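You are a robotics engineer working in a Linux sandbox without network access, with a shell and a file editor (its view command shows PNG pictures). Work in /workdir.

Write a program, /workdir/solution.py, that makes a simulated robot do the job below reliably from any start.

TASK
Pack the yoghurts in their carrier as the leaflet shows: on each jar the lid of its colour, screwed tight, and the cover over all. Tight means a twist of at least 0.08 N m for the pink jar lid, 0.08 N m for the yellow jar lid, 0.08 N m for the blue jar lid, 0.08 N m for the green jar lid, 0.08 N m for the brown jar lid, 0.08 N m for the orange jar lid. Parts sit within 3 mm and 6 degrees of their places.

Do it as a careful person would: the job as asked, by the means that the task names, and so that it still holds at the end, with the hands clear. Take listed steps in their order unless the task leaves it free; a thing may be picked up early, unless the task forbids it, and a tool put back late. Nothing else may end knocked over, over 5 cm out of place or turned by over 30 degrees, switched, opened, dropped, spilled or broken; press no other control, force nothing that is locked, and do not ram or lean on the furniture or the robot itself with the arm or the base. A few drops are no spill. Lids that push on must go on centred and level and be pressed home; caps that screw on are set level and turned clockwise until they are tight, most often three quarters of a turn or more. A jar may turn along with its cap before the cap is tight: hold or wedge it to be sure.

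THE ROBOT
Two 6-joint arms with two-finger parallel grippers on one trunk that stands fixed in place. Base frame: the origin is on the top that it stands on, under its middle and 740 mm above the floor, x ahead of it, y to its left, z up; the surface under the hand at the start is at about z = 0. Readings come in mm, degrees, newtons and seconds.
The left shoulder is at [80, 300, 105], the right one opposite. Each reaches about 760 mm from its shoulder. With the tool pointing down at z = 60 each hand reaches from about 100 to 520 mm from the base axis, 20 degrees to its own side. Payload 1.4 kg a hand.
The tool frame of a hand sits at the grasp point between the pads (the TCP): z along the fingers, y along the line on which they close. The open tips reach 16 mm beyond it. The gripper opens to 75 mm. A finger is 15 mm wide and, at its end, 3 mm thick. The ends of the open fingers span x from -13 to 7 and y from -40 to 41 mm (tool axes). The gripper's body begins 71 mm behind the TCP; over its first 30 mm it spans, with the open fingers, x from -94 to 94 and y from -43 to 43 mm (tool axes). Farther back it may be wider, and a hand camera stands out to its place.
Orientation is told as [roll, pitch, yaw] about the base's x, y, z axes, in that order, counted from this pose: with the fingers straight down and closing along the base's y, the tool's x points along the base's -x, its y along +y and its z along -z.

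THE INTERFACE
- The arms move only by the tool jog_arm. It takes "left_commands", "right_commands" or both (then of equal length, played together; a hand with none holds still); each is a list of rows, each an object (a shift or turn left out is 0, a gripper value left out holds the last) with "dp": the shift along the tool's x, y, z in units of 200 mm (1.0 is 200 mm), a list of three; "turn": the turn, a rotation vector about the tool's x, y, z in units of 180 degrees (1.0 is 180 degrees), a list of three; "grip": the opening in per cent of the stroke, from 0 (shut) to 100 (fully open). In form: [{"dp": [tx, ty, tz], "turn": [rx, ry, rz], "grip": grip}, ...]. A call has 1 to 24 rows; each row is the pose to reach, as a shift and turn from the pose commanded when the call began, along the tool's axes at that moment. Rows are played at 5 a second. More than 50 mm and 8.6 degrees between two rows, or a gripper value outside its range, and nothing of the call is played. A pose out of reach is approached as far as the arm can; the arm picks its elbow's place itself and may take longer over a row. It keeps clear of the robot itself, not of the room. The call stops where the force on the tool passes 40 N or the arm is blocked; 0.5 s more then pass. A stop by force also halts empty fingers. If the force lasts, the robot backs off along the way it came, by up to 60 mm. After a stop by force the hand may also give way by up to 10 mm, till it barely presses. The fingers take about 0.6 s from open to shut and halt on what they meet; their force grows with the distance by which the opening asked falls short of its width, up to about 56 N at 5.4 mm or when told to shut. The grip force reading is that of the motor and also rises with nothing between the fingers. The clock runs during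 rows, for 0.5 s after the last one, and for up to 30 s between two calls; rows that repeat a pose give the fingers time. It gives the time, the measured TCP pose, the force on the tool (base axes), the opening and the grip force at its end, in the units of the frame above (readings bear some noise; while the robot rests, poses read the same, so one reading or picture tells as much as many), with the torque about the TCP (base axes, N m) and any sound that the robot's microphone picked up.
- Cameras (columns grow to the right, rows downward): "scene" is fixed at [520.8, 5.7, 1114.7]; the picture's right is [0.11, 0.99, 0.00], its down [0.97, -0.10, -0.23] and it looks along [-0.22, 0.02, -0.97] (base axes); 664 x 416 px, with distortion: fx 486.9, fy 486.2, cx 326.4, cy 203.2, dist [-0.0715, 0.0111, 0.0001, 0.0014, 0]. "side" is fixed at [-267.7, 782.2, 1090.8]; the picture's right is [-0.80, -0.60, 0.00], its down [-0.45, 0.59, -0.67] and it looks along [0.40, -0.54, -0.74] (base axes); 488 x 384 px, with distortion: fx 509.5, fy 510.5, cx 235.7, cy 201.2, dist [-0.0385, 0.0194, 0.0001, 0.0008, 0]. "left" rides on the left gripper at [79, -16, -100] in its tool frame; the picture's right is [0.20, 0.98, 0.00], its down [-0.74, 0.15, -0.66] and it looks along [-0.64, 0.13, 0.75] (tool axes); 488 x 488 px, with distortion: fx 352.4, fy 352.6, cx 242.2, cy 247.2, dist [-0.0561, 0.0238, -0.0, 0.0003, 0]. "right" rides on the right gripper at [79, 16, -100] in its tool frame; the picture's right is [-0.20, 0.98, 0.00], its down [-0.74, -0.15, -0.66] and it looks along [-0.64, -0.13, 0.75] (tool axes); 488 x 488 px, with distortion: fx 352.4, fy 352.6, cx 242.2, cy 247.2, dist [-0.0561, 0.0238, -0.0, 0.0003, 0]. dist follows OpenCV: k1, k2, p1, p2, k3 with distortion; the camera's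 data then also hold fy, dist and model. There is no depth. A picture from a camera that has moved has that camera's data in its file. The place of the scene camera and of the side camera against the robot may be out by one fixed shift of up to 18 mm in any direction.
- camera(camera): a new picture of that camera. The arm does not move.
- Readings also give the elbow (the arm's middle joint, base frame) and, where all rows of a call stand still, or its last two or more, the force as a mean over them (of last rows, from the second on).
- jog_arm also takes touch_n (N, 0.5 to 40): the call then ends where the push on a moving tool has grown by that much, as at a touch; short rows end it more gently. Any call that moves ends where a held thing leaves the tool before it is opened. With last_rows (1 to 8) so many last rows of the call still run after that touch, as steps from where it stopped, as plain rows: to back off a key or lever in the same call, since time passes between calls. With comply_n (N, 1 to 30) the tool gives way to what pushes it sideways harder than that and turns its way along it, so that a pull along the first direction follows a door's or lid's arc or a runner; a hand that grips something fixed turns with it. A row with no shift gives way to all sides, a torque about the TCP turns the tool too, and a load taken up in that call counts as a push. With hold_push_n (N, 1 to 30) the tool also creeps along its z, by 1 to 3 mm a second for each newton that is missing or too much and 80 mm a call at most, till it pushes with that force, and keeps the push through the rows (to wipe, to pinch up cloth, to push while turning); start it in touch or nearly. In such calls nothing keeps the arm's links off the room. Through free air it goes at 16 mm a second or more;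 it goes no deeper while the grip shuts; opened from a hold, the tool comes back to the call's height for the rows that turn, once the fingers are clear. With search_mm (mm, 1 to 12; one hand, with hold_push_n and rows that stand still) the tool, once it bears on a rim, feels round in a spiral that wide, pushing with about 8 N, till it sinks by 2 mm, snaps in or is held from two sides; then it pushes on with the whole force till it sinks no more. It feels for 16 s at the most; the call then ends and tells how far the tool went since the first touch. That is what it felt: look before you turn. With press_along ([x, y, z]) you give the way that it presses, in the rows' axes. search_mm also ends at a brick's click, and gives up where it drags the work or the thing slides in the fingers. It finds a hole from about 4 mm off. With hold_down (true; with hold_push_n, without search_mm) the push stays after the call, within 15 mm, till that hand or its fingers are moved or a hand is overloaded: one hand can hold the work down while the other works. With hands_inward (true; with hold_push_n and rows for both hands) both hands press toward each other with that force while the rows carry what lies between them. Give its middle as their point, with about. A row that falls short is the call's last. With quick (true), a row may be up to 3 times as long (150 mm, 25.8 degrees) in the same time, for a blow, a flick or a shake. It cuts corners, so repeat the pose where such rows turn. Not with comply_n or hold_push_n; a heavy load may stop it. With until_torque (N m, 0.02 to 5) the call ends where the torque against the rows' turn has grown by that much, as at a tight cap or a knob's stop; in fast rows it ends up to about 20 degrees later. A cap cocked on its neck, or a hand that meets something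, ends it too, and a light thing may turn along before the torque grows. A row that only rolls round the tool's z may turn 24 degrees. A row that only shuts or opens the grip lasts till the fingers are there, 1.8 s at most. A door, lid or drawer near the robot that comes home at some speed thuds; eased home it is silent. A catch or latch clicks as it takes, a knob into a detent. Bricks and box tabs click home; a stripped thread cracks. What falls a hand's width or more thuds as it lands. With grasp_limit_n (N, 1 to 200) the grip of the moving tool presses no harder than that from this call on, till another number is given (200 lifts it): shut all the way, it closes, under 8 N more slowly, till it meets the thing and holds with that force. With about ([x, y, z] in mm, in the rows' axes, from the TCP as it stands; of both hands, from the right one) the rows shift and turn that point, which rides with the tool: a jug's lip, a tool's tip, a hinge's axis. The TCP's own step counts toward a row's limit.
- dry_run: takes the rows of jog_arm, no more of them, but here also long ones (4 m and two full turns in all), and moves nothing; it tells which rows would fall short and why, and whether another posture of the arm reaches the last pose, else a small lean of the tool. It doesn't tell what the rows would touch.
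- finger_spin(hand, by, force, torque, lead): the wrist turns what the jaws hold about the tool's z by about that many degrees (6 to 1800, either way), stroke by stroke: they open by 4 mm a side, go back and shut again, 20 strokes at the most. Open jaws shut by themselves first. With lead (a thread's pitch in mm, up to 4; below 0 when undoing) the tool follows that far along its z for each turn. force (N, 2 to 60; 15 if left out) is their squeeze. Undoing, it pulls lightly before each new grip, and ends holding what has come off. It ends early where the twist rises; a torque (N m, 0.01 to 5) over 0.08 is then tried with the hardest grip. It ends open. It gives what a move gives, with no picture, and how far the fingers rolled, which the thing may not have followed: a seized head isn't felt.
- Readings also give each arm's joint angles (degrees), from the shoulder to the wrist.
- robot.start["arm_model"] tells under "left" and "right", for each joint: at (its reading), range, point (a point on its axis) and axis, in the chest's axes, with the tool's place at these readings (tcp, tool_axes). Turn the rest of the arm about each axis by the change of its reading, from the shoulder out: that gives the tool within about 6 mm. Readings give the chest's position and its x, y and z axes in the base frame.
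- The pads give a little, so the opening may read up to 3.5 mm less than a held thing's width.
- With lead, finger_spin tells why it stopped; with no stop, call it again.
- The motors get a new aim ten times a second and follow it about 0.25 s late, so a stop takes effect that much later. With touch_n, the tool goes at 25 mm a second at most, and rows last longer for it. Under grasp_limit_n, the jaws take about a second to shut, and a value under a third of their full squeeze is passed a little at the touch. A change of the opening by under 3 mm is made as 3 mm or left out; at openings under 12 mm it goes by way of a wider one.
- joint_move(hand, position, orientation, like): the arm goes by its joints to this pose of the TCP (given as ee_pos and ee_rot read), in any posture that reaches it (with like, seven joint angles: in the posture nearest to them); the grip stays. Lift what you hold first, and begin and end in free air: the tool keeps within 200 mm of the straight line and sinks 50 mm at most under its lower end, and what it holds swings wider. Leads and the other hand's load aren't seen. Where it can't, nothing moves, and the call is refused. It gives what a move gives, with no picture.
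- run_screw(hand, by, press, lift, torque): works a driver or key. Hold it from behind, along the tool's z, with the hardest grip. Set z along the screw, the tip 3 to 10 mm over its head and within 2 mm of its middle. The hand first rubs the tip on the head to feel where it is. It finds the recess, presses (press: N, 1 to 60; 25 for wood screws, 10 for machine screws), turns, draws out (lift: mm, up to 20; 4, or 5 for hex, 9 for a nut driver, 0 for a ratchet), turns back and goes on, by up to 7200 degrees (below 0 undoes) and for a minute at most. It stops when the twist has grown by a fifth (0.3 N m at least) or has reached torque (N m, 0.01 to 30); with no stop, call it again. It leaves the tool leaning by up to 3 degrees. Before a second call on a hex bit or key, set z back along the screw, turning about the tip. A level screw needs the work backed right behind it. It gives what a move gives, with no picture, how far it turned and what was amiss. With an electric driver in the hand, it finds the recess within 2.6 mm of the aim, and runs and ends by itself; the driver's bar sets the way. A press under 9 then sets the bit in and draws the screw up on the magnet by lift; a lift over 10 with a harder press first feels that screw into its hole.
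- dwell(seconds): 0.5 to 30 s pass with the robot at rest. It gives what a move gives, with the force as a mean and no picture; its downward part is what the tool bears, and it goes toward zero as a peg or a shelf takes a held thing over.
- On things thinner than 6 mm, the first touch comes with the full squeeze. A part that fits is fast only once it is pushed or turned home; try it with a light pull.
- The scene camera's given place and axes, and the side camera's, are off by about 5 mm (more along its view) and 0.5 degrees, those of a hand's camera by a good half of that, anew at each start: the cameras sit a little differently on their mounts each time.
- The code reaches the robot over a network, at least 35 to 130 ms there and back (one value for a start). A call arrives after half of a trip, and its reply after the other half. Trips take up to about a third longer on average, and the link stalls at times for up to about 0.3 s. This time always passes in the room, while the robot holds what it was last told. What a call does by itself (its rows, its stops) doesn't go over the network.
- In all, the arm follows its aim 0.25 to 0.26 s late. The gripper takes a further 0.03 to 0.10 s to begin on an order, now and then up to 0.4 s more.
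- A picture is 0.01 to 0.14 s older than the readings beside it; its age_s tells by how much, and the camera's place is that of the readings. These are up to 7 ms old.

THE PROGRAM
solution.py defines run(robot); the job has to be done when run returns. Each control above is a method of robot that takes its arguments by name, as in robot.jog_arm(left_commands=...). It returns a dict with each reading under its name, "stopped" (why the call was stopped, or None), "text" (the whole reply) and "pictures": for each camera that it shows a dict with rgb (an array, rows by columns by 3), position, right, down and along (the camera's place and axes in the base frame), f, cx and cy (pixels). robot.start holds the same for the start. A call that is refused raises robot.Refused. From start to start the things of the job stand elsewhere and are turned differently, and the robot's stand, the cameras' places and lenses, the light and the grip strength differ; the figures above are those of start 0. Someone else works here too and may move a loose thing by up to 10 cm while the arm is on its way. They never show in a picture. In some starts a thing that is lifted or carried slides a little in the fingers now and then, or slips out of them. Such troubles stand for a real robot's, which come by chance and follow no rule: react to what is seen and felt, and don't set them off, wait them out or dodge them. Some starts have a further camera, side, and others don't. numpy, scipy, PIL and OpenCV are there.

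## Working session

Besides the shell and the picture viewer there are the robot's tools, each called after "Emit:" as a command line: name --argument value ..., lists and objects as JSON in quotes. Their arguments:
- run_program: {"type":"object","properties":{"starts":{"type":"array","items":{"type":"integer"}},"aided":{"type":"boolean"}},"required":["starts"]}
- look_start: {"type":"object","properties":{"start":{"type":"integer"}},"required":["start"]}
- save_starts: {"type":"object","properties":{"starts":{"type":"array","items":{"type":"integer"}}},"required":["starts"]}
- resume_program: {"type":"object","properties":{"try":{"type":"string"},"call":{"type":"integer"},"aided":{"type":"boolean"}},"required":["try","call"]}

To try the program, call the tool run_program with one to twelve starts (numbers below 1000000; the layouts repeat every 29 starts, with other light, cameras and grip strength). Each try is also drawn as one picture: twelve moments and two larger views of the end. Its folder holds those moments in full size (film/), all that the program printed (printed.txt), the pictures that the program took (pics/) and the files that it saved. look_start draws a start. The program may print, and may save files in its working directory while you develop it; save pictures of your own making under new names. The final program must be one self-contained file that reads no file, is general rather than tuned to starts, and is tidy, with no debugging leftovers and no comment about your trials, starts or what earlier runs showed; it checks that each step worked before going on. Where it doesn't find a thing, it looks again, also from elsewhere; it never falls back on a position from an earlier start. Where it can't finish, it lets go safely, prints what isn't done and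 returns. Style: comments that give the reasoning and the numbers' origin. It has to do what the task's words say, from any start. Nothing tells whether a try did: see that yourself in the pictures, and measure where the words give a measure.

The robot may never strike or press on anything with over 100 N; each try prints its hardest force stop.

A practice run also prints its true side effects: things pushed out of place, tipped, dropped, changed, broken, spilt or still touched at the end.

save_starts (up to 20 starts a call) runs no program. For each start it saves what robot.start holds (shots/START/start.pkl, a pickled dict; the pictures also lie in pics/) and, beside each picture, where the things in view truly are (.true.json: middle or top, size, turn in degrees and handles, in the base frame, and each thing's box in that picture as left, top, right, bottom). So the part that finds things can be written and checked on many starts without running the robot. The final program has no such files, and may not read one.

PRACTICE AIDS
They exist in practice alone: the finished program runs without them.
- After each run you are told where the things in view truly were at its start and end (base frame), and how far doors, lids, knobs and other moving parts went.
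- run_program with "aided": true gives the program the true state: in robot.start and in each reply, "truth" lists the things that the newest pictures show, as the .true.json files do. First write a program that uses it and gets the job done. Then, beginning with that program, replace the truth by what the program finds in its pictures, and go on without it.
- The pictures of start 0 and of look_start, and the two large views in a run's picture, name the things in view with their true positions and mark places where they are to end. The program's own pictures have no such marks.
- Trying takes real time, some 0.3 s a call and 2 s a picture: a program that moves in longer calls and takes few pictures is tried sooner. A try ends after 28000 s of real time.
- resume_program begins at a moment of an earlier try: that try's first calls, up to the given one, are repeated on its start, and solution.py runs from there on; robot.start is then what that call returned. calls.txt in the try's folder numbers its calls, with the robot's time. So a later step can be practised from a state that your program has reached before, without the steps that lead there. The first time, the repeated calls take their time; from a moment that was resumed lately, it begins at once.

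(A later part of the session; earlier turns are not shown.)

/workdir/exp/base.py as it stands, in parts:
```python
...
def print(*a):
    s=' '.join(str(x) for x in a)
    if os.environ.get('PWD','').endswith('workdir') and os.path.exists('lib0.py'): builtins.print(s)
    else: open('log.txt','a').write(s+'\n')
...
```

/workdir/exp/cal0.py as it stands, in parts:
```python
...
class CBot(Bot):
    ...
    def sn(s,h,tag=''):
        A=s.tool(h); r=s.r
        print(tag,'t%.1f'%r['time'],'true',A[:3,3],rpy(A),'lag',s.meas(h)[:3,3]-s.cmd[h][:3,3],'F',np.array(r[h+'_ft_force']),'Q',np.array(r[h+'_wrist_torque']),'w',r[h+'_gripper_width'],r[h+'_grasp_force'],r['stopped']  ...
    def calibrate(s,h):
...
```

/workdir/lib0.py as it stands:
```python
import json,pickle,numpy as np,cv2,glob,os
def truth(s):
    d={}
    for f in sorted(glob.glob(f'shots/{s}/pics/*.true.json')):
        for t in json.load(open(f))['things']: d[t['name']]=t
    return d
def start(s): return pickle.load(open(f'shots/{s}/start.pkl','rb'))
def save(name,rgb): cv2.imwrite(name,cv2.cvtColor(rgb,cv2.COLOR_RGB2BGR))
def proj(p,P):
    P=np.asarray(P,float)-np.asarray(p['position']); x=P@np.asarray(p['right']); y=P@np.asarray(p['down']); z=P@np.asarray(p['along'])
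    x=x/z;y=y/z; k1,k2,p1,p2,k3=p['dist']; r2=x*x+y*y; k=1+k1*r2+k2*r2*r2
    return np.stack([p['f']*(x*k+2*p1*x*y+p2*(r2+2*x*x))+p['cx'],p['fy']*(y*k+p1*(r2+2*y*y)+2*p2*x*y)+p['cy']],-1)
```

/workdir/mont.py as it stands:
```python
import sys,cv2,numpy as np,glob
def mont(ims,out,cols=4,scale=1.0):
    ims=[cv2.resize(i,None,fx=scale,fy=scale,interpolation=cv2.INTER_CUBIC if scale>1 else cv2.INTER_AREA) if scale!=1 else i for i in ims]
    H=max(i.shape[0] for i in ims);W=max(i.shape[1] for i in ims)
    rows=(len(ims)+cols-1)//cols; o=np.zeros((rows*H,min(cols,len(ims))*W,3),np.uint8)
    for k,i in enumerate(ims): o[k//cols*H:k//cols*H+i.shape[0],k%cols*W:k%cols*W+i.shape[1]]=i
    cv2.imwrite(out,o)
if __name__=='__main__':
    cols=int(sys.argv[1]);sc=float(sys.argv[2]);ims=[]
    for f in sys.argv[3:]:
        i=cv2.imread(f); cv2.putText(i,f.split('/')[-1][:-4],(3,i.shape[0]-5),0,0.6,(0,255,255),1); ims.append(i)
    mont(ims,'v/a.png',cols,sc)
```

View /workdir/v/b.png

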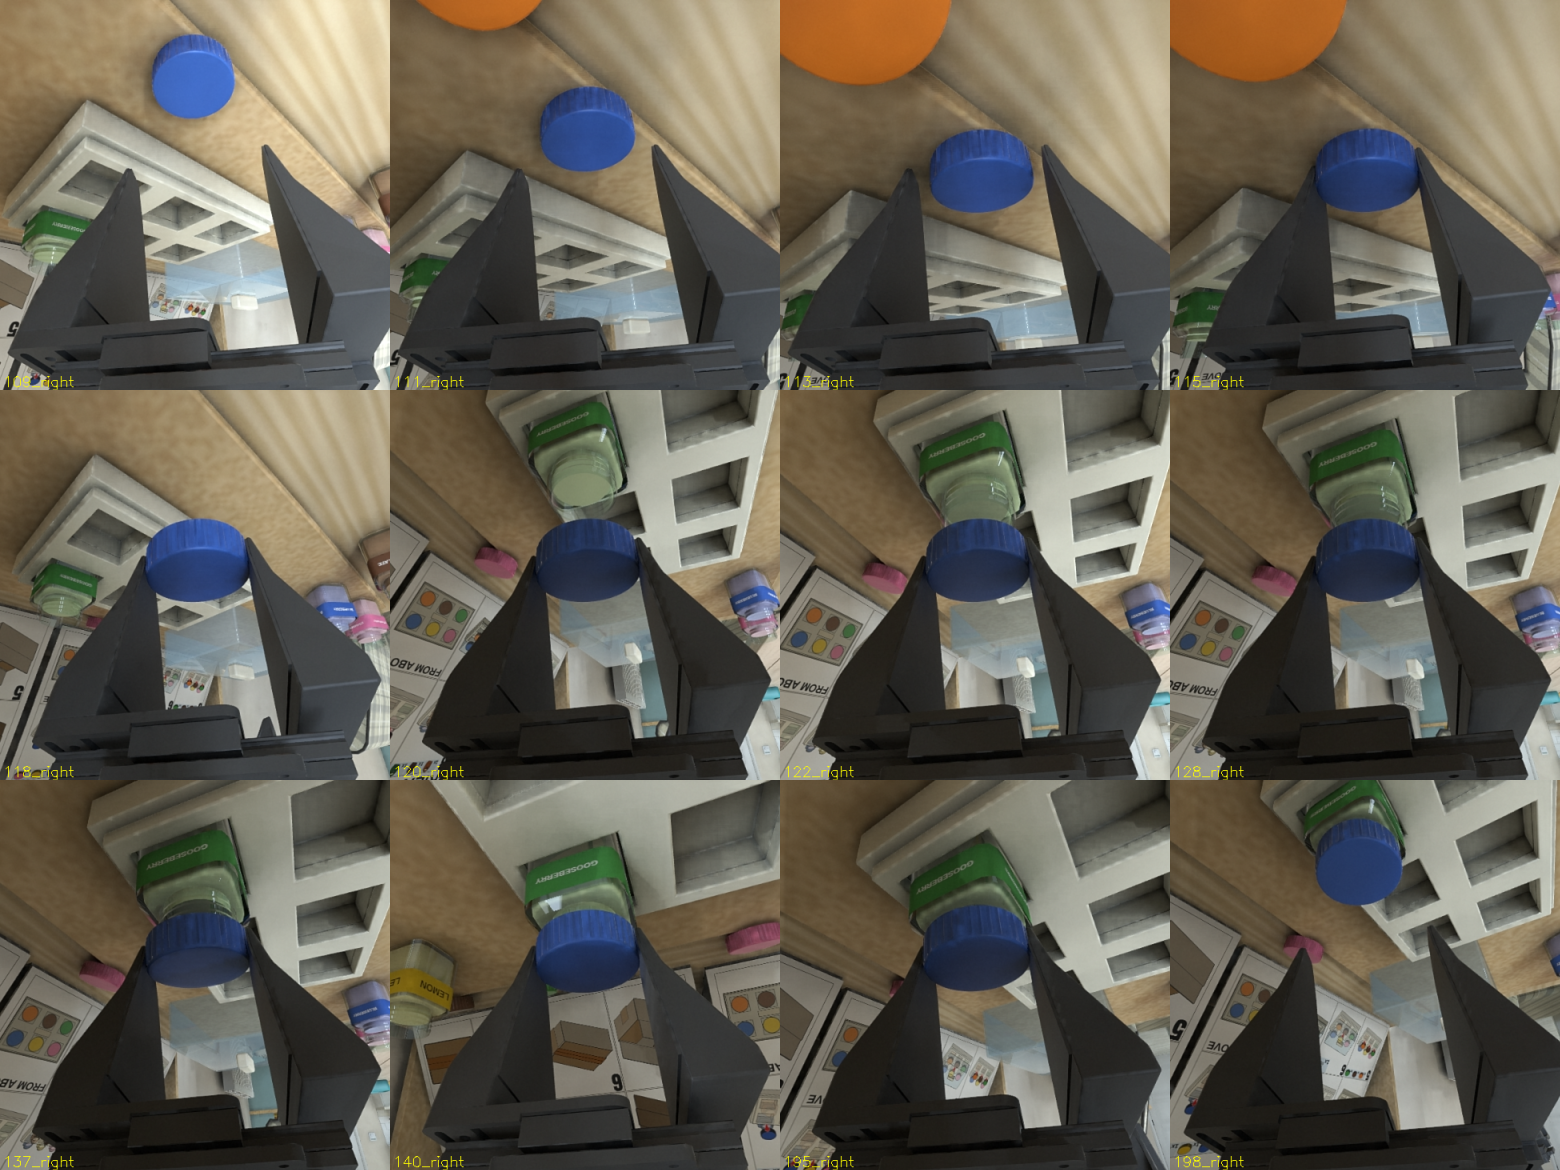

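```bash
cd /workdir; python3 -c "
from lib0 import *
for s in range(29):
    t=truth(s); o=[]
    for k,v in t.items():
        if ('jar' in k and 'board' not in k and v['tilt']>3): o.append('%s%s(%d,%d,%d)y%d t%d'%(k[:2],'L' if 'lid' in k else 'J',*v['centre'],v['yaw'],v['tilt']))
    c=t['carrier cover']; a=t['yoghurt carrier']
    print(s,'car',a['centre'][:2],a['yaw'],'cov',c['centre'][:2],c['yaw'],'n',len(t),'|',' '.join(o))
"; python3 -c "
import json;d=json.load(open('/workdir/shots/0/pics/000_scene.true.json'));print({k:v for k,v in d.items() if k!='things'})"
```

```text
0 car [362.0, 26.0] -90.0 cov [442.0, 298.0] -90.0 n 16 | piJ(169,322,43)y52 t14 grL(553,-279,16)y76 t22
1 car [362.0, 26.0] -90.0 cov [442.0, 298.0] -90.0 n 16 | orJ(377,-411,41)y151 t54 piL(555,75,16)y68 t20 grL(556,-159,16)y-72 t20 brL(549,-271,18)y56 t25 orL(187,-137,15)y-154 t19
2 car [318.0, 24.0] -92.0 cov [398.0, 322.0] 93.0 n 16 | grJ(587,-258,45)y120 t53 piL(559,26,15)y-71 t18 blL(223,-389,15)y-132 t19
3 car [368.0, 30.0] -92.0 cov [460.0, 298.0] -92.0 n 16 | grL(552,-51,17)y-44 t25 brL(337,-387,15)y134 t18
4 car [352.0, 42.0] -90.0 cov [461.0, 290.0] 176.0 n 16 | yeJ(585,-163,39)y163 t60 orJ(573,152,25)y54 t90 yeL(283,-368,16)y-6 t22 blL(183,-323,18)y53 t26
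5 car [335.0, 59.0] -178.0 cov [442.0, 298.0] -90.0 n 16 | blJ(254,457,43)y159 t20 orJ(563,-293,44)y-139 t19 grL(350,-392,15)y7 t17 orL(188,-156,16)y100 t20
6 car [347.0, 37.0] -86.0 cov [396.0, 335.0] -80.0 n 16 | piL(555,-281,18)y-15 t28 blL(227,-368,17)y138 t23 orL(179,-148,14)y-176 t16
7 car [326.0, 50.0] -94.0 cov [413.0, 361.0] 150.0 n 16 | yeJ(571,-110,25)y93 t90 grL(532,-269,15)y175 t17
8 car [362.0, 26.0] -90.0 cov [392.0, 292.0] 89.0 n 16 | yeJ(589,-294,41)y-174 t52 yeL(192,-346,16)y17 t23 blL(196,54,18)y83 t26 grL(555,-70,16)y99 t20 brL(510,-392,15)y-163 t17 orL(195,-114,17)y-47 t26
9 car [488.0, 96.0] -95.0 cov [446.0, 365.0] 94.0 n 16 | piJ(172,403,25)y-76 t90 yeL(203,-171,17)y-6 t24 grL(553,-248,18)y112 t26 brL(328,-368,15)y-134 t19
10 car [362.0, 57.0] -90.0 cov [421.0, 375.0] -89.0 n 16 | blJ(139,436,25)y-180 t90 grJ(586,-159,39)y165 t59 blL(184,-268,15)y-94 t17 brL(554,-341,15)y-106 t17 orL(191,-179,16)y-147 t21
11 car [362.0, 26.0] -90.0 cov [447.0, 269.0] 10.0 n 16 | grJ(484,-411,41)y-63 t51 brJ(144,421,25)y-8 t90 piL(554,-21,16)y-8 t21 brL(550,-133,17)y172 t24
12 car [362.0, 26.0] -90.0 cov [471.0, 323.0] 85.0 n 16 | grJ(432,-403,42)y-89 t17 brJ(178,371,44)y-131 t17 blL(183,85,15)y-60 t17
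13 car [362.0, 26.0] -90.0 cov [454.0, 352.0] -19.0 n 16 | piJ(136,51,25)y-2 t90 brJ(135,165,25)y72 t90 yeL(209,-383,15)y171 t18
14 car [367.0, 50.0] -91.0 cov [422.0, 396.0] 11.0 n 16 | grJ(495,-405,25)y154 t90
15 car [364.0, 28.0] -90.0 cov [446.0, 300.0] -90.0 n 16 | piJ(143,365,25)y26 t90 yeJ(588,-82,45)y62 t54 brJ(170,256,42)y49 t12 orJ(585,-213,39)y-172 t60 yeL(198,-219,18)y-172 t27 blL(188,24,15)y122 t18
16 car [362.0, 26.0] -90.0 cov [442.0, 298.0] -90.0 n 16 | brJ(143,362,25)y97 t90 orJ(586,-254,41)y64 t53 piL(549,27,18)y-119 t26
17 car [468.0, 102.0] -1.0 cov [437.0, 345.0] -176.0 n 16 | piJ(169,190,43)y29 t19 orJ(481,-404,43)y16 t20 yeL(192,-156,17)y-166 t23 orL(192,-11,16)y-16 t23
18 car [362.0, 26.0] -90.0 cov [453.0, 347.0] 167.0 n 16 | yeJ(592,-193,42)y-91 t47 blJ(176,132,44)y137 t16 grJ(588,-107,42)y-20 t49 yeL(184,-243,15)y84 t17
19 car [352.0, 24.0] -91.0 cov [438.0, 294.0] -91.0 n 16 | piJ(139,260,25)y10 t90 yeJ(583,-315,38)y-92 t64 blJ(157,-12,42)y152 t18 yeL(162,-252,14)y148 t15 blL(215,-387,16)y121 t19 orL(185,105,17)y-82 t23
20 car [362.0, 26.0] -90.0 cov [442.0, 298.0] -90.0 n 16 | grJ(588,-267,41)y-111 t52 orJ(584,-64,38)y78 t64 brL(426,-382,17)y-32 t24
21 car [368.0, 54.0] -90.0 cov [448.0, 326.0] -90.0 n 16 | brJ(172,28,41)y115 t12 yeL(214,-336,17)y53 t23 grL(557,-251,17)y-9 t23
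22 car [362.0, -24.0] -90.0 cov [450.0, 350.0] -178.0 n 16 | piJ(179,328,44)y49 t18 orJ(582,-66,32)y140 t77 piL(559,-335,15)y1 t18 yeL(270,-436,16)y-1 t21 blL(192,-318,16)y71 t22 brL(355,-430,18)y-81 t27
23 car [311.0, 36.0] 0.0 cov [392.0, 248.0] -90.0 n 16 | yeJ(322,-453,43)y82 t19 grJ(517,-305,44)y57 t17 orJ(539,7,41)y-8 t52 blL(135,-38,15)y-12 t18 brL(498,-113,18)y18 t27
24 car [362.0, -24.0] -90.0 cov [403.0, 249.0] -92.0 n 16 | piJ(168,270,43)y-31 t19 orJ(587,-311,41)y70 t50 yeL(280,-437,16)y162 t20 blL(196,-109,18)y-97 t27
25 car [411.0, 42.0] 86.0 cov [448.0, 306.0] -91.0 n 16 | piJ(143,396,30)y96 t90 blJ(145,76,25)y106 t90 grJ(472,-391,44)y123 t17 piL(546,-283,18)y-64 t26 blL(182,-231,15)y-76 t17
26 car [362.0, 26.0] -90.0 cov [442.0, 298.0] -90.0 n 16 | grJ(591,-362,41)y2 t50 brJ(179,212,44)y-126 t18
27 car [389.0, 69.0] 11.0 cov [477.0, 338.0] 107.0 n 16 | blJ(174,387,41)y162 t12 brJ(144,130,30)y90 t90 piL(558,-246,18)y41 t27 yeL(203,18,17)y159 t25 blL(203,-220,17)y-133 t24 grL(563,-327,16)y-95 t22
28 car [370.0, 38.0] -90.0 cov [457.0, 323.0] 111.0 n 16 | blJ(179,190,43)y-148 t24 orJ(587,-86,41)y-104 t51 blL(202,-200,18)y42 t26 grL(556,-228,17)y-21 t26 orL(195,-295,16)y89 t19
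{'time_s': 0.0}
```

```bash
cd /workdir; python3 mont.py 4 0.8 runs/005_start16/pics/{075,079,085,089}_left.png runs/005_start16/pics/{095,100,105,109,114,118,123}_right.png runs/009_start1/pics/*_right.png 2>&1; python3 - <<'E'
import cv2
i=cv2.imread('/workdir/v/a.png'); print(i.shape); cv2.imwrite('/workdir/v/b.png',i[:1170])
E
ls runs/009_start1/pics/*.png | tr '\n' ' '
```

```text
(2730, 1560, 3)
runs/009_start1/pics/000_left.png runs/009_start1/pics/000_right.png runs/009_start1/pics/000_scene.png runs/009_start1/pics/000_side.png runs/009_start1/pics/007_right.png runs/009_start1/pics/009_right.png runs/009_start1/pics/012_right.png runs/009_start1/pics/014_right.png runs/009_start1/pics/016_right.png runs/009_start1/pics/025_right.png runs/009_start1/pics/033_right.png runs/009_start1/pics/041_right.png runs/009_start1/pics/044_right.png runs/009_start1/pics/046_right.png runs/009_start1/pics/054_right.png runs/009_start1/pics/059_right.png runs/009_start1/pics/062_right.png runs/009_start1/pics/070_right.png runs/009_start1/pics/074_right.png 
```

View /workdir/v/b.png

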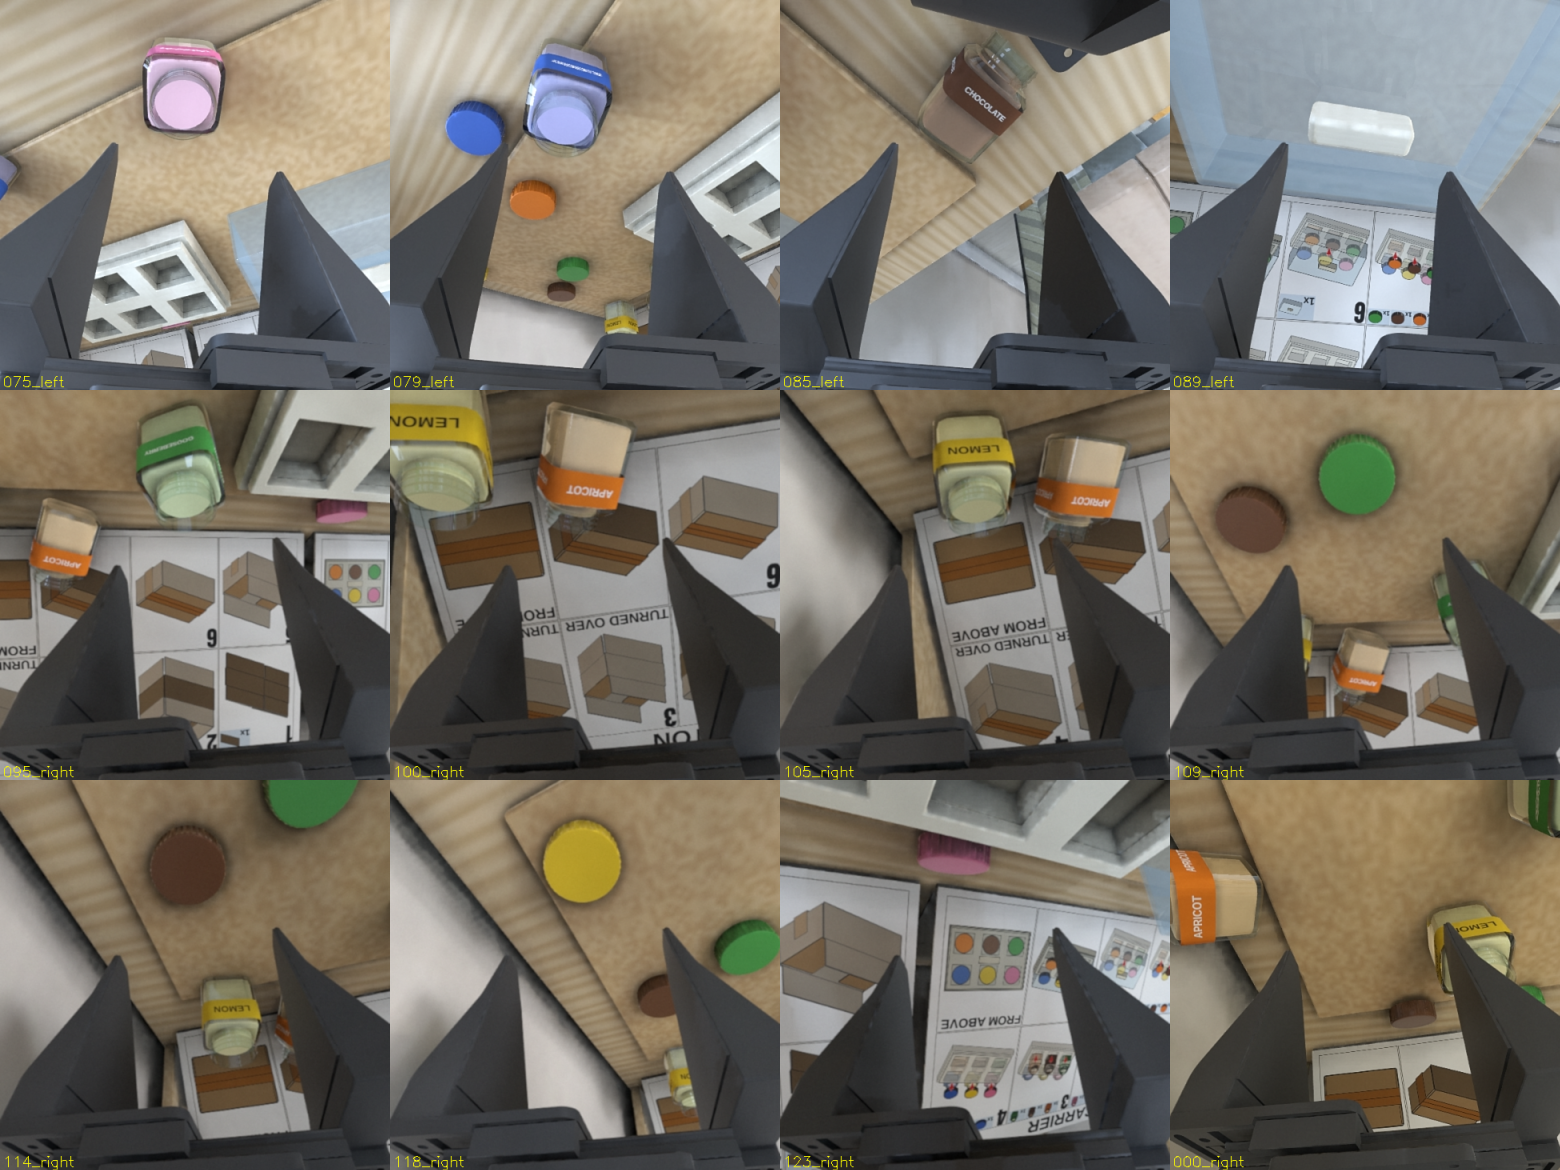

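```bash
cd /workdir; head -c 6500 runs/010_start1/log.txt; cat runs/010_start1/printed.txt | tail -5
```

```text
move [-0.15  0.71 -0.05] [-0.2  -0.25  0.26 -0.21  0.25  0.38]
  still [-0.15  0.61 -0.05] [-0.19 -0.23  0.25 -0.21  0.28  0.46]
  still [-0.15  0.51 -0.15] [-0.17 -0.22  0.21 -0.19  0.27  0.45]
  dither [ 0.05  0.51 -0.55] [-0.08 -0.16  0.05  0.01  0.03  0.07]
move [-0.03 -0.26 -1.44] [ 0.1  -0.17 -0.12 -0.01 -0.09  0.11]
  still [-0.13 -0.26 -1.24] [ 0.08 -0.06 -0.19  0.07 -0.11  0.03]
  still [-0.13 -0.16 -1.24] [ 0.07 -0.08 -0.18  0.06 -0.1   0.04]
  dither [0.07 0.34 0.26] [-0.04 -0.08  0.14 -0.06  0.01  0.04]
move [-1.73  0.03  2.12] [-0.33  0.49 -0.08 -0.12  0.36  0.41]
  still [-1.63 -0.07  2.12] [-0.31  0.49 -0.08 -0.12  0.38  0.48]
  still [-1.63 -0.07  2.02] [-0.31  0.49 -0.1  -0.1   0.38  0.48]
  dither [-0.23  0.03 -0.48] [-0.09  0.05 -0.16  0.11  0.13  0.09]
step [ 0.27 -0.37  1.42] [ 0.03 -0.03  0.36 -0.33  0.13  0.07]
step [ 0.37 -0.27  1.22] [ 0.03 -0.15  0.45 -0.41  0.13  0.08]
step [ 0.07 -0.77  0.52] [ 0.06 -0.1   0.26 -0.36  0.15  0.14]
step [ 0.27 -0.47 -0.18] [ 0.04 -0.16  0.16 -0.2   0.15  0.16]
step [ 0.27 -0.47 -0.48] [ 0.04 -0.25  0.2  -0.25  0.15  0.16]
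step [-0.03 -0.67 -1.08] [ 0.03 -0.16 -0.03 -0.11  0.15  0.17]
step [ 0.17 -0.67 -0.98] [ 0.06 -0.29  0.14 -0.26  0.14  0.14]
step [-0.23  0.73 -0.58] [-0.18 -0.34  0.27 -0.24  0.16  0.18]
xstep [-0.63  0.33 -0.78] [-0.18 -0.21  0.09 -0.18  0.19  0.27]
xstep [-0.53 -0.07 -0.78] [-0.12 -0.08 -0.06 -0.06  0.21  0.3 ]
xstep [-1.03 -0.07 -0.88] [-0.17  0.01 -0.18 -0.03  0.19  0.26]
xstep [-1.63 -0.27 -0.88] [-0.22  0.14 -0.31 -0.03  0.24  0.4 ]
xstep [-2.23 -0.57 -0.88] [-0.25  0.28 -0.46 -0.02  0.25  0.43]
   servo [-0.4  -0.5   0.49 -0.21  0.17 -0.08] [-0.17  0.03  0.47 -0.6   0.12  0.22]
shut t90.3 true [219.3  -57.42  31.07] [ -0.28 -20.23  57.07] lag [1.38 0.93 2.05] F [-0.2 -0.4  1.8] Q [-0.06 -0.01 -0.06] w 47.6 10.7  
H [ 0.78  1.33 11.51]
   servo [-0.65  0.05 -2.16  0.15  0.34  0.21] [-0.17 -0.49  0.17 -0.21  0.14  0.17]
   servo [-0.85  0.15 -2.06  0.15  0.34  0.21] [-0.12 -0.53 -0.21 -0.02 -0.23 -0.01]
   servo [ 0.05 -0.65  0.83  0.16 -0.14 -0.06] [-0.02 -0.25 -0.47  0.15 -0.3  -0.04]
down t98.2 true [403.72 -52.86 117.79] [ -0.7  -20.5   81.46] lag [-0.53  0.71 -0.23] F [0.5 1.4 0.6] Q [-0.01  0.01 -0.02] w 47.6 10.6  
      lid [403.04 -49.41 106.73]
down t99.1 true [403.62 -52.86 115.39] [ -0.7  -20.5   81.46] lag [-0.63  0.71  0.37] F [0.6 0.1 0.7] Q [0.03 0.03 0.  ] w 47.6 10.7  
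      lid [402.94 -49.41 104.33]
down t100.1 true [404.22 -52.86 113.19] [ -0.7  -20.5   81.46] lag [-0.03  0.71  1.17] F [0.5 0.6 0.3] Q [0.01 0.04 0.02] w 47.6 10.4  
      lid [403.54 -49.41 102.13]
down t101.0 true [403.92 -52.86 110.39] [ -0.7  -20.5   81.46] lag [-0.33  0.71  1.37] F [1.3 0.8 2.1] Q [-0.02  0.07 -0.01] w 47.6 10.4  
      lid [403.24 -49.41  99.33]
down t102.0 true [403.92 -52.96 110.28] [ -1.01 -20.79  81.56] lag [-0.33  0.61  4.27] F [1.3 0.6 2.6] Q [-0.07  0.06  0.03] w 47.6 10.7  
      lid [403.3  -49.46  99.23]
down t102.9 true [404.03 -52.26 109.47] [ -1.22 -21.09  81.56] lag [-0.23  1.31  6.47] F [0.6 0.9 3.7] Q [-0.02  0.06  0.  ] w 47.6 11.3  
      lid [403.46 -48.71  98.43]
down t103.9 true [402.83 -51.86 107.67] [ -0.92 -21.1   81.56] lag [-1.43  1.71  7.67] F [1.4 1.1 3.3] Q [-0.02  0.04  0.02] w 47.6 10.2  
      lid [402.2  -48.3   96.64]
{'name': 'blue jar lid', 'centre': [404.0, -48.0, 98.0], 'size': [48.0, 48.0, 16.0], 'yaw': 131.0, 'tilt': 6, 'foot_top_z': [87.0, 110.0]}
turn t105.8 true [398.36 -52.73 102.38] [ -0.58 -20.22  36.97] lag [-3.46  3.18  2.47] F [4.6 3.  3.2] Q [-0.04  0.08  0.08] w 47.6 9.8  
      lid [400.23 -49.8   91.3 ]
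turn t107.5 true [398.24 -51.81 101.39] [ -0.5  -20.33  -8.02] lag [-0.19  4.03  1.37] F [-5.3 -2.9 -2. ] Q [ 0.04 -0.03  0.01] w 47.6 9.7  
      lid [401.65 -51.05  90.32]
{'name': 'blue jar lid', 'centre': [403.0, -51.0, 92.0], 'size': [48.0, 48.0, 16.0], 'yaw': 41.0, 'tilt': 0, 'foot_top_z': [84.0, 100.0]} 0.0 [362.0, 26.0, 30.0]
regrip t115.2 true [402.5  -53.66 101.12] [  0.11 -20.12  81.46] lag [-1.34  0.24  0.09] F [-1.4  0.2  2.4] Q [-0.05 -0.05 -0.06] w 47.6 16.1  
turn t118.6 true [400.76 -52.11 100.75] [  0.12 -20.54  37.17] lag [-0.55  3.74  3.89] F [-3.5 -1.8 -0.7] Q [ 0.04 -0.09  0.08] w 47.6 15.3  
      lid [402.58 -49.03  89.7 ]
turn t120.5 true [399.54 -50.91 100.23] [  0.29 -20.75  -8.11] lag [1.44 4.54 3.29] F [ 0.3  0.9 -0.4] Q [ 0.04 -0.03  0.08] w 47.6 15.9  
      lid [403.05 -50.01  89.2 ]
{'name': 'blue jar lid', 'centre': [403.0, -52.0, 91.0], 'size': [48.0, 48.0, 16.0], 'yaw': -49.0, 'tilt': 1, 'foot_top_z': [83.0, 100.0]} 0.0 [362.0, 26.0, 30.0]
regrip t128.2 true [401.41 -53.06  99.92] [  0.21 -20.12  81.36] lag [-2.44  0.14 -0.78] F [-0.3 -0.7 -0.3] Q [ 0.04 -0.02  0.03] w 47.6 11.4  
turn t131.5 true [400.45 -52.81  99.56] [ -0.08 -20.33  36.97] lag [-1.35  2.55  3.02] F [2.5 1.6 3.2] Q [-0.08  0.    0.07] w 47.6 12.2  
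      lid [402.28 -49.8   88.5 ]
turn t133.4 true [400.32 -52.4   99.05] [  0.2  -20.34  -8.52] lag [1.54 3.04 2.42] F [-5.6 -2.3  0.3] Q [ 0.05 -0.08 -0.01] w 47.6 11.9  
      lid [403.76 -51.53  88.  ]
{'name': 'blue jar lid', 'centre': [403.0, -51.0, 90.0], 'size': [48.0, 48.0, 16.0], 'yaw': -139.0, 'tilt': 0, 'foot_top_z': [82.0, 99.0]} 0.0 [362.0, 26.0, 30.0]
regrip t141.6 true [402.51 -52.97  98.51] [ -0.19 -20.11  81.36] lag [-1.55  1.43 -0.97] F [0.5 0.5 0.1] Q [-0.01 -0.07  0.  ] w 47.6 13.9  
turn t144.9 true [401.65 -53.11  98.44] [  0.11 -20.74  36.67] lag [0.54 3.24 3.13] F [1.1 1.6 2.9] Q [-0.08  0.01  0.09] w 47.6 14.4  
      lid [403.53 -50.03  87.41]
turn t146.7 true [400.04 -51.9   98.33] [  0.19 -20.84  -8.31] lag [2.43 3.75 2.93] F [-1.6 -1.5  0.7] Q [ 0.07 -0.04  0.06] w 47.6 14.0  
      lid [403.56 -51.04  87.31]
{'name': 'blue jar lid', 'centre': [403.0, -52.0, 90.0], 'size': [48.0, 48.0, 16.0], 'yaw': 131.0, 'tilt': 1, 'foot_top_z': [81.0, 98.0]} 0.0 [362.0, 26.0, 30.0]
regrip t154.1 true [402.5  -53.16  97.72] [  0.11 -20.22  81.46] lag [-1.9   0.19 -0.02] F [-1.9 -1.6 -0.1] Q [ 0.01 -0.05 -0.03] w 47.6 12.8  
turn t157.3 true [401.65 -53.01  97.56] [  0.23 -20.34  36.97] lag [-0.44  2.85  3.98] F [ 0.3 -0.4  1.7] Q [-0.12 -0.02  0.08] w 47.6 13.0  
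      lid [403.43 -49.94  86.5 ]
turn t159.2 true [400.14 -51.51  96.95] [  0.11 -20.43  -7.52] lag [1.49 4.5  3.28] F [-4.8 -4.5  0.5] Q [-0.01 -0.05  0.22] w 47.6 12.5  
      lid [403.58 -50.6   85.89]
{'name': 'blue jar lid', 'centre': [402.0, -50.0, 88.0], 'size': [48.0, 48.0, 16.0], 'yaw': 42.0, 'tilt': 0, 'f
```

```bash
mkdir -p /workdir/src /workdir/dev && cd /workdir && cat > src/10_geometry.py <<'E'
import itertools

import cv2
import numpy as np
from scipy.optimize import least_squares
from scipy.spatial.transform import Rotation


# ---------------------------------------------------------------- geometry
# Lengths are mm and angles degrees throughout. A pose is a 4 x 4 matrix; most helpers also take stacks of them.

def rot(axis, degrees):
    angle = np.radians(np.asarray(degrees, float))
    i, j = (axis + 1) % 3, (axis + 2) % 3
    R = np.zeros(angle.shape + (3, 3))
    R[..., axis, axis] = 1
    R[..., i, i] = R[..., j, j] = np.cos(angle)
    R[..., j, i] = np.sin(angle)
    R[..., i, j] = -np.sin(angle)
    return R


def pose(R=np.eye(3), p=(0, 0, 0)):
    R, p = np.asarray(R, float), np.asarray(p, float)
    M = np.zeros(np.broadcast_shapes(R.shape[:-2], p.shape[:-1]) + (4, 4))
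    M[..., :3, :3], M[..., :3, 3], M[..., 3, 3] = R, p, 1
    return M


def shift(x=0, y=0, z=0):
    return pose(p=np.stack(np.broadcast_arrays(x, y, z), -1))


def turn(axis, degrees):
    return pose(rot(axis, degrees))


def inv(M):
    R = np.swapaxes(M[..., :3, :3], -1, -2)
    return pose(R, -(R @ M[..., :3, 3:])[..., 0])


def carry(M, points):
    """The points (n x 3) as the pose, or each of a stack of poses, places them."""
    return points @ np.swapaxes(M[..., :3, :3], -1, -2) + M[..., None, :3, 3]


def twist(x):
    """The pose of a shift x[:3] and a rotation vector x[3:]."""
    return pose(Rotation.from_rotvec(np.array(x[3:6]), degrees=True).as_matrix(), x[:3])


def untwist(M):
    return np.r_[M[:3, 3], Rotation.from_matrix(M[:3, :3]).as_rotvec(degrees=True)]


def norm(v):
    return np.linalg.norm(v, axis=-1)


def unit(v):
    return v / np.maximum(norm(v)[..., None], 1e-9)


def angle_between(a, b):
    return np.degrees(np.arccos(np.clip((unit(a) * unit(b)).sum(-1), -1, 1)))


def tilt(M):
    return np.degrees(np.arccos(np.clip(M[..., 2, 2], -1, 1)))


def heading(M):
    return np.degrees(np.arctan2(M[..., 1, 0] - M[..., 0, 1], M[..., 0, 0] + M[..., 1, 1]))


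def wrap(degrees, period):
    return (degrees + period / 2) % period - period / 2


def combinations(*values):
    """One flat array for each list of values, together running through all their combinations."""
    return [a.ravel() for a in np.meshgrid(*values, indexing='ij')]


# ---------------------------------------------------------------- the arms' kinematics
# Link lengths and ranges are those of robot.start["arm_model"]. The six joints are: base yaw, shoulder, elbow,
# wrist pitch, wrist yaw and roll.

DOWN = np.diag([-1., 1., -1.])                  # the tool's axes at roll = pitch = yaw = 0
UPPER_ARM, FOREARM, FOREARM_BEND, WRIST = 264., 252.25, 13.76, 74.
WRIST_TO_TCP = np.array([44., 0., 166.3])
JOINT_MIN = np.array([-148., -88., 2., -88., -88., -118.])
JOINT_MAX = np.array([148., 118., 175., 88., 88., 118.])


def base_of(side):
    return np.array([60., 300. * side, 105.])


def skeleton(side, q):
    """The tool's pose, the shoulder, elbow and two wrist points, and the wrist's forward axis."""
    q = np.asarray(q, float)
    yaw = rot(2, q[..., 0])
    shoulder = base_of(side) + 20 * yaw[..., 0]
    elbow = shoulder + UPPER_ARM * (yaw @ rot(1, q[..., 1]))[..., 2]
    wrist = elbow + FOREARM * (yaw @ rot(1, q[..., 1] + q[..., 2] - FOREARM_BEND))[..., 2]
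    pitched = yaw @ rot(1, q[..., 1] + q[..., 2] + q[..., 3] - 180)
    hub = wrist - WRIST * pitched[..., 2]
    R = pitched @ rot(0, q[..., 4]) @ rot(2, q[..., 5]) @ DOWN
    return pose(R, hub + R @ WRIST_TO_TCP), shoulder, elbow, wrist, hub, pitched[..., 0]


def forward(side, q):
    return skeleton(side, q)[0]


def inverse(side, M):
    """The joint angles, elbow up, for a tool pose; NaN where it is too far. Ranges are not checked."""
    hub = M[..., :3, 3] - M[..., :3, :3] @ WRIST_TO_TCP - base_of(side)
    yaw = np.degrees(np.arctan2(hub[..., 1], hub[..., 0]))
    N = rot(2, -yaw) @ M[..., :3, :3] @ DOWN
    pitch = np.arctan2(N[..., 0, 2], N[..., 2, 2])
    lean = np.degrees(-np.arcsin(np.clip(N[..., 1, 2], -1, 1)))
    roll = np.degrees(np.arctan2(N[..., 1, 0], N[..., 1, 1]))
    out = np.hypot(hub[..., 0], hub[..., 1]) - 20 + WRIST * np.sin(pitch)
    up = hub[..., 2] + WRIST * np.cos(pitch)
    cosine = (out ** 2 + up ** 2 - UPPER_ARM ** 2 - FOREARM ** 2) / (2 * UPPER_ARM * FOREARM)
    bend = np.arccos(np.where(abs(cosine) <= 1, cosine, np.nan))
    shoulder = np.degrees(np.arctan2(out, up) - np.arctan2(FOREARM * np.sin(bend), UPPER_ARM + FOREARM * np.cos(bend)))
    elbow = np.degrees(bend) + FOREARM_BEND
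    return np.stack([yaw, shoulder, elbow, np.degrees(pitch) + 180 - shoulder - elbow, lean, roll], -1)
E
cat > t1.py <<'E'
exec(open('src/10_geometry.py').read())
import lib0
np.set_printoptions(precision=2,suppress=True,linewidth=200)
w=0
for s in range(40):
    r=lib0.start(s)
    for h,sd in(('left',1),('right',-1)):
        M=pose(Rotation.from_euler('xyz',r[h+'_ee_rot'],degrees=True).as_matrix()@DOWN,r[h+'_ee_pos'])
        a=r[h+'_joint angles']; q=np.array([-sd*a[0],a[1],a[3],a[4],sd*(a[5]-90),sd*a[6]])
        w=max(w,abs(inverse(sd,M)-q).max(),abs(forward(sd,inverse(sd,M))-M).max())
        p=r['pictures'][h]; C=pose(np.array([p['right'],p['down'],p['along']]).T,p['position'])
        if s<6: print(s,h,untwist(inv(M)@C),p['f'],r[h+'_ee_pos'],r['chest position'])
print(w)
E
python3 t1.py
```

```text
0 left [ 78.69 -15.72 -98.73 -34.32 -28.08  74.67] 352.4 [397.0, 296.3, 116.7] [0.2, -0.0, 105.1]
0 right [ 78.32  16.61 -99.69 -29.49 -36.24  96.78] 352.4 [397.0, -296.5, 122.3] [0.2, -0.0, 105.1]
1 left [ 78.31 -16.04 -98.8  -34.24 -27.91  74.66] 352.4 [397.4, 296.8, 117.0] [0.1, -0.1, 105.1]
1 right [ 77.75  16.55 -99.47 -29.35 -36.16  96.8 ] 352.4 [396.8, -296.6, 122.3] [0.1, -0.1, 105.1]
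2 left [ 78.85 -15.75 -98.68 -34.39 -28.02  74.7 ] 352.4 [398.4, 296.0, 120.8] [0.2, -0.1, 105.0]
2 right [ 78.79  17.15 -99.78 -29.52 -36.24  96.88] 352.4 [396.8, -296.5, 123.0] [0.2, -0.1, 105.0]
3 left [ 78.66 -16.85 -98.92 -34.4  -28.01  74.61] 352.4 [396.7, 296.9, 127.7] [-0.1, 0.0, 104.9]
3 right [ 79.53  15.64 -99.73 -29.61 -36.25  96.75] 352.4 [398.9, -296.6, 127.7] [-0.1, 0.0, 104.9]
4 left [ 78.11 -16.42 -98.53 -34.38 -27.78  74.65] 352.4 [395.0, 296.4, 120.3] [-0.1, -0.1, 104.9]
4 right [ 78.26  15.32 -99.53 -29.5  -36.05  96.74] 352.4 [396.3, -296.7, 122.6] [-0.1, -0.1, 104.9]
5 left [ 78.38 -16.45 -98.46 -34.33 -27.88  74.8 ] 352.4 [397.0, 296.6, 117.4] [0.2, -0.0, 105.0]
5 right [ 77.83  15.42 -99.41 -29.53 -36.17  96.91] 352.4 [396.1, -296.6, 122.6] [0.2, -0.0, 105.0]
0.16770974859919363
```

```bash
cd /workdir && cat > t1.py <<'E'
exec(open('src/10_geometry.py').read())
import lib0,pickle
np.set_printoptions(precision=2,suppress=True,linewidth=200)
print({(p['f'],p['cx'],p['cy'],p['dist'][0]) for s in range(40) for c,p in lib0.start(s)['pictures'].items() if c in('left','right')})
L=pickle.load(open('runs/005_start16/log.pkl','rb'))
for h in('left','right'):
    o=[]
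    for d in L:
        if d['cam']!=h: continue
        r=d['r'];p=d['pic']
        M=pose(Rotation.from_euler('xyz',r[h+'_ee_rot'],degrees=True).as_matrix()@DOWN,r[h+'_ee_pos'])
        C=pose(np.array([p['right'],p['down'],p['along']]).T,p['position']); o.append(untwist(inv(M)@C))
    print(h,np.mean(o,0),np.std(o,0))
    r=lib0.start(16);p=r['pictures'][h]
    M=pose(Rotation.from_euler('xyz',r[h+'_ee_rot'],degrees=True).as_matrix()@DOWN,r[h+'_ee_pos'])
    C=pose(np.array([p['right'],p['down'],p['along']]).T,p['position']); print(untwist(inv(M)@C))
print(L[3]['r'].keys())
E
python3 t1.py; python3 mont.py 4 0.8 runs/005_start16/pics/{023,025,027,029,040,042,045,047}_*.png
```

```text
{(352.4, 242.2, 247.2, np.float64(-0.0561))}
left [ 78.75 -16.2  -99.04 -34.33 -27.99  74.76] [0.41 0.53 0.21 0.04 0.07 0.04]
[ 78.61 -15.75 -98.89 -34.28 -27.98  74.76]
right [ 78.47  16.41 -99.34 -29.46 -36.24  96.91] [0.4  0.53 0.39 0.08 0.1  0.07]
[ 78.22  16.65 -99.69 -29.51 -36.19  96.9 ]
dict_keys(['stopped', 'time', 'left_ee_pos', 'left_ee_rot', 'left_ft_force', 'left_wrist_torque', 'left_gripper_width', 'left_grasp_force', 'left_joint angles', 'left_elbow', 'right_ee_pos', 'right_ee_rot', 'right_ft_force', 'right_wrist_torque', 'right_gripper_width', 'right_grasp_force', 'right_joint angles', 'right_elbow', "left joints allow a turn about the tool's z of", 'chest position', 'chest axes', 'truth'])
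```

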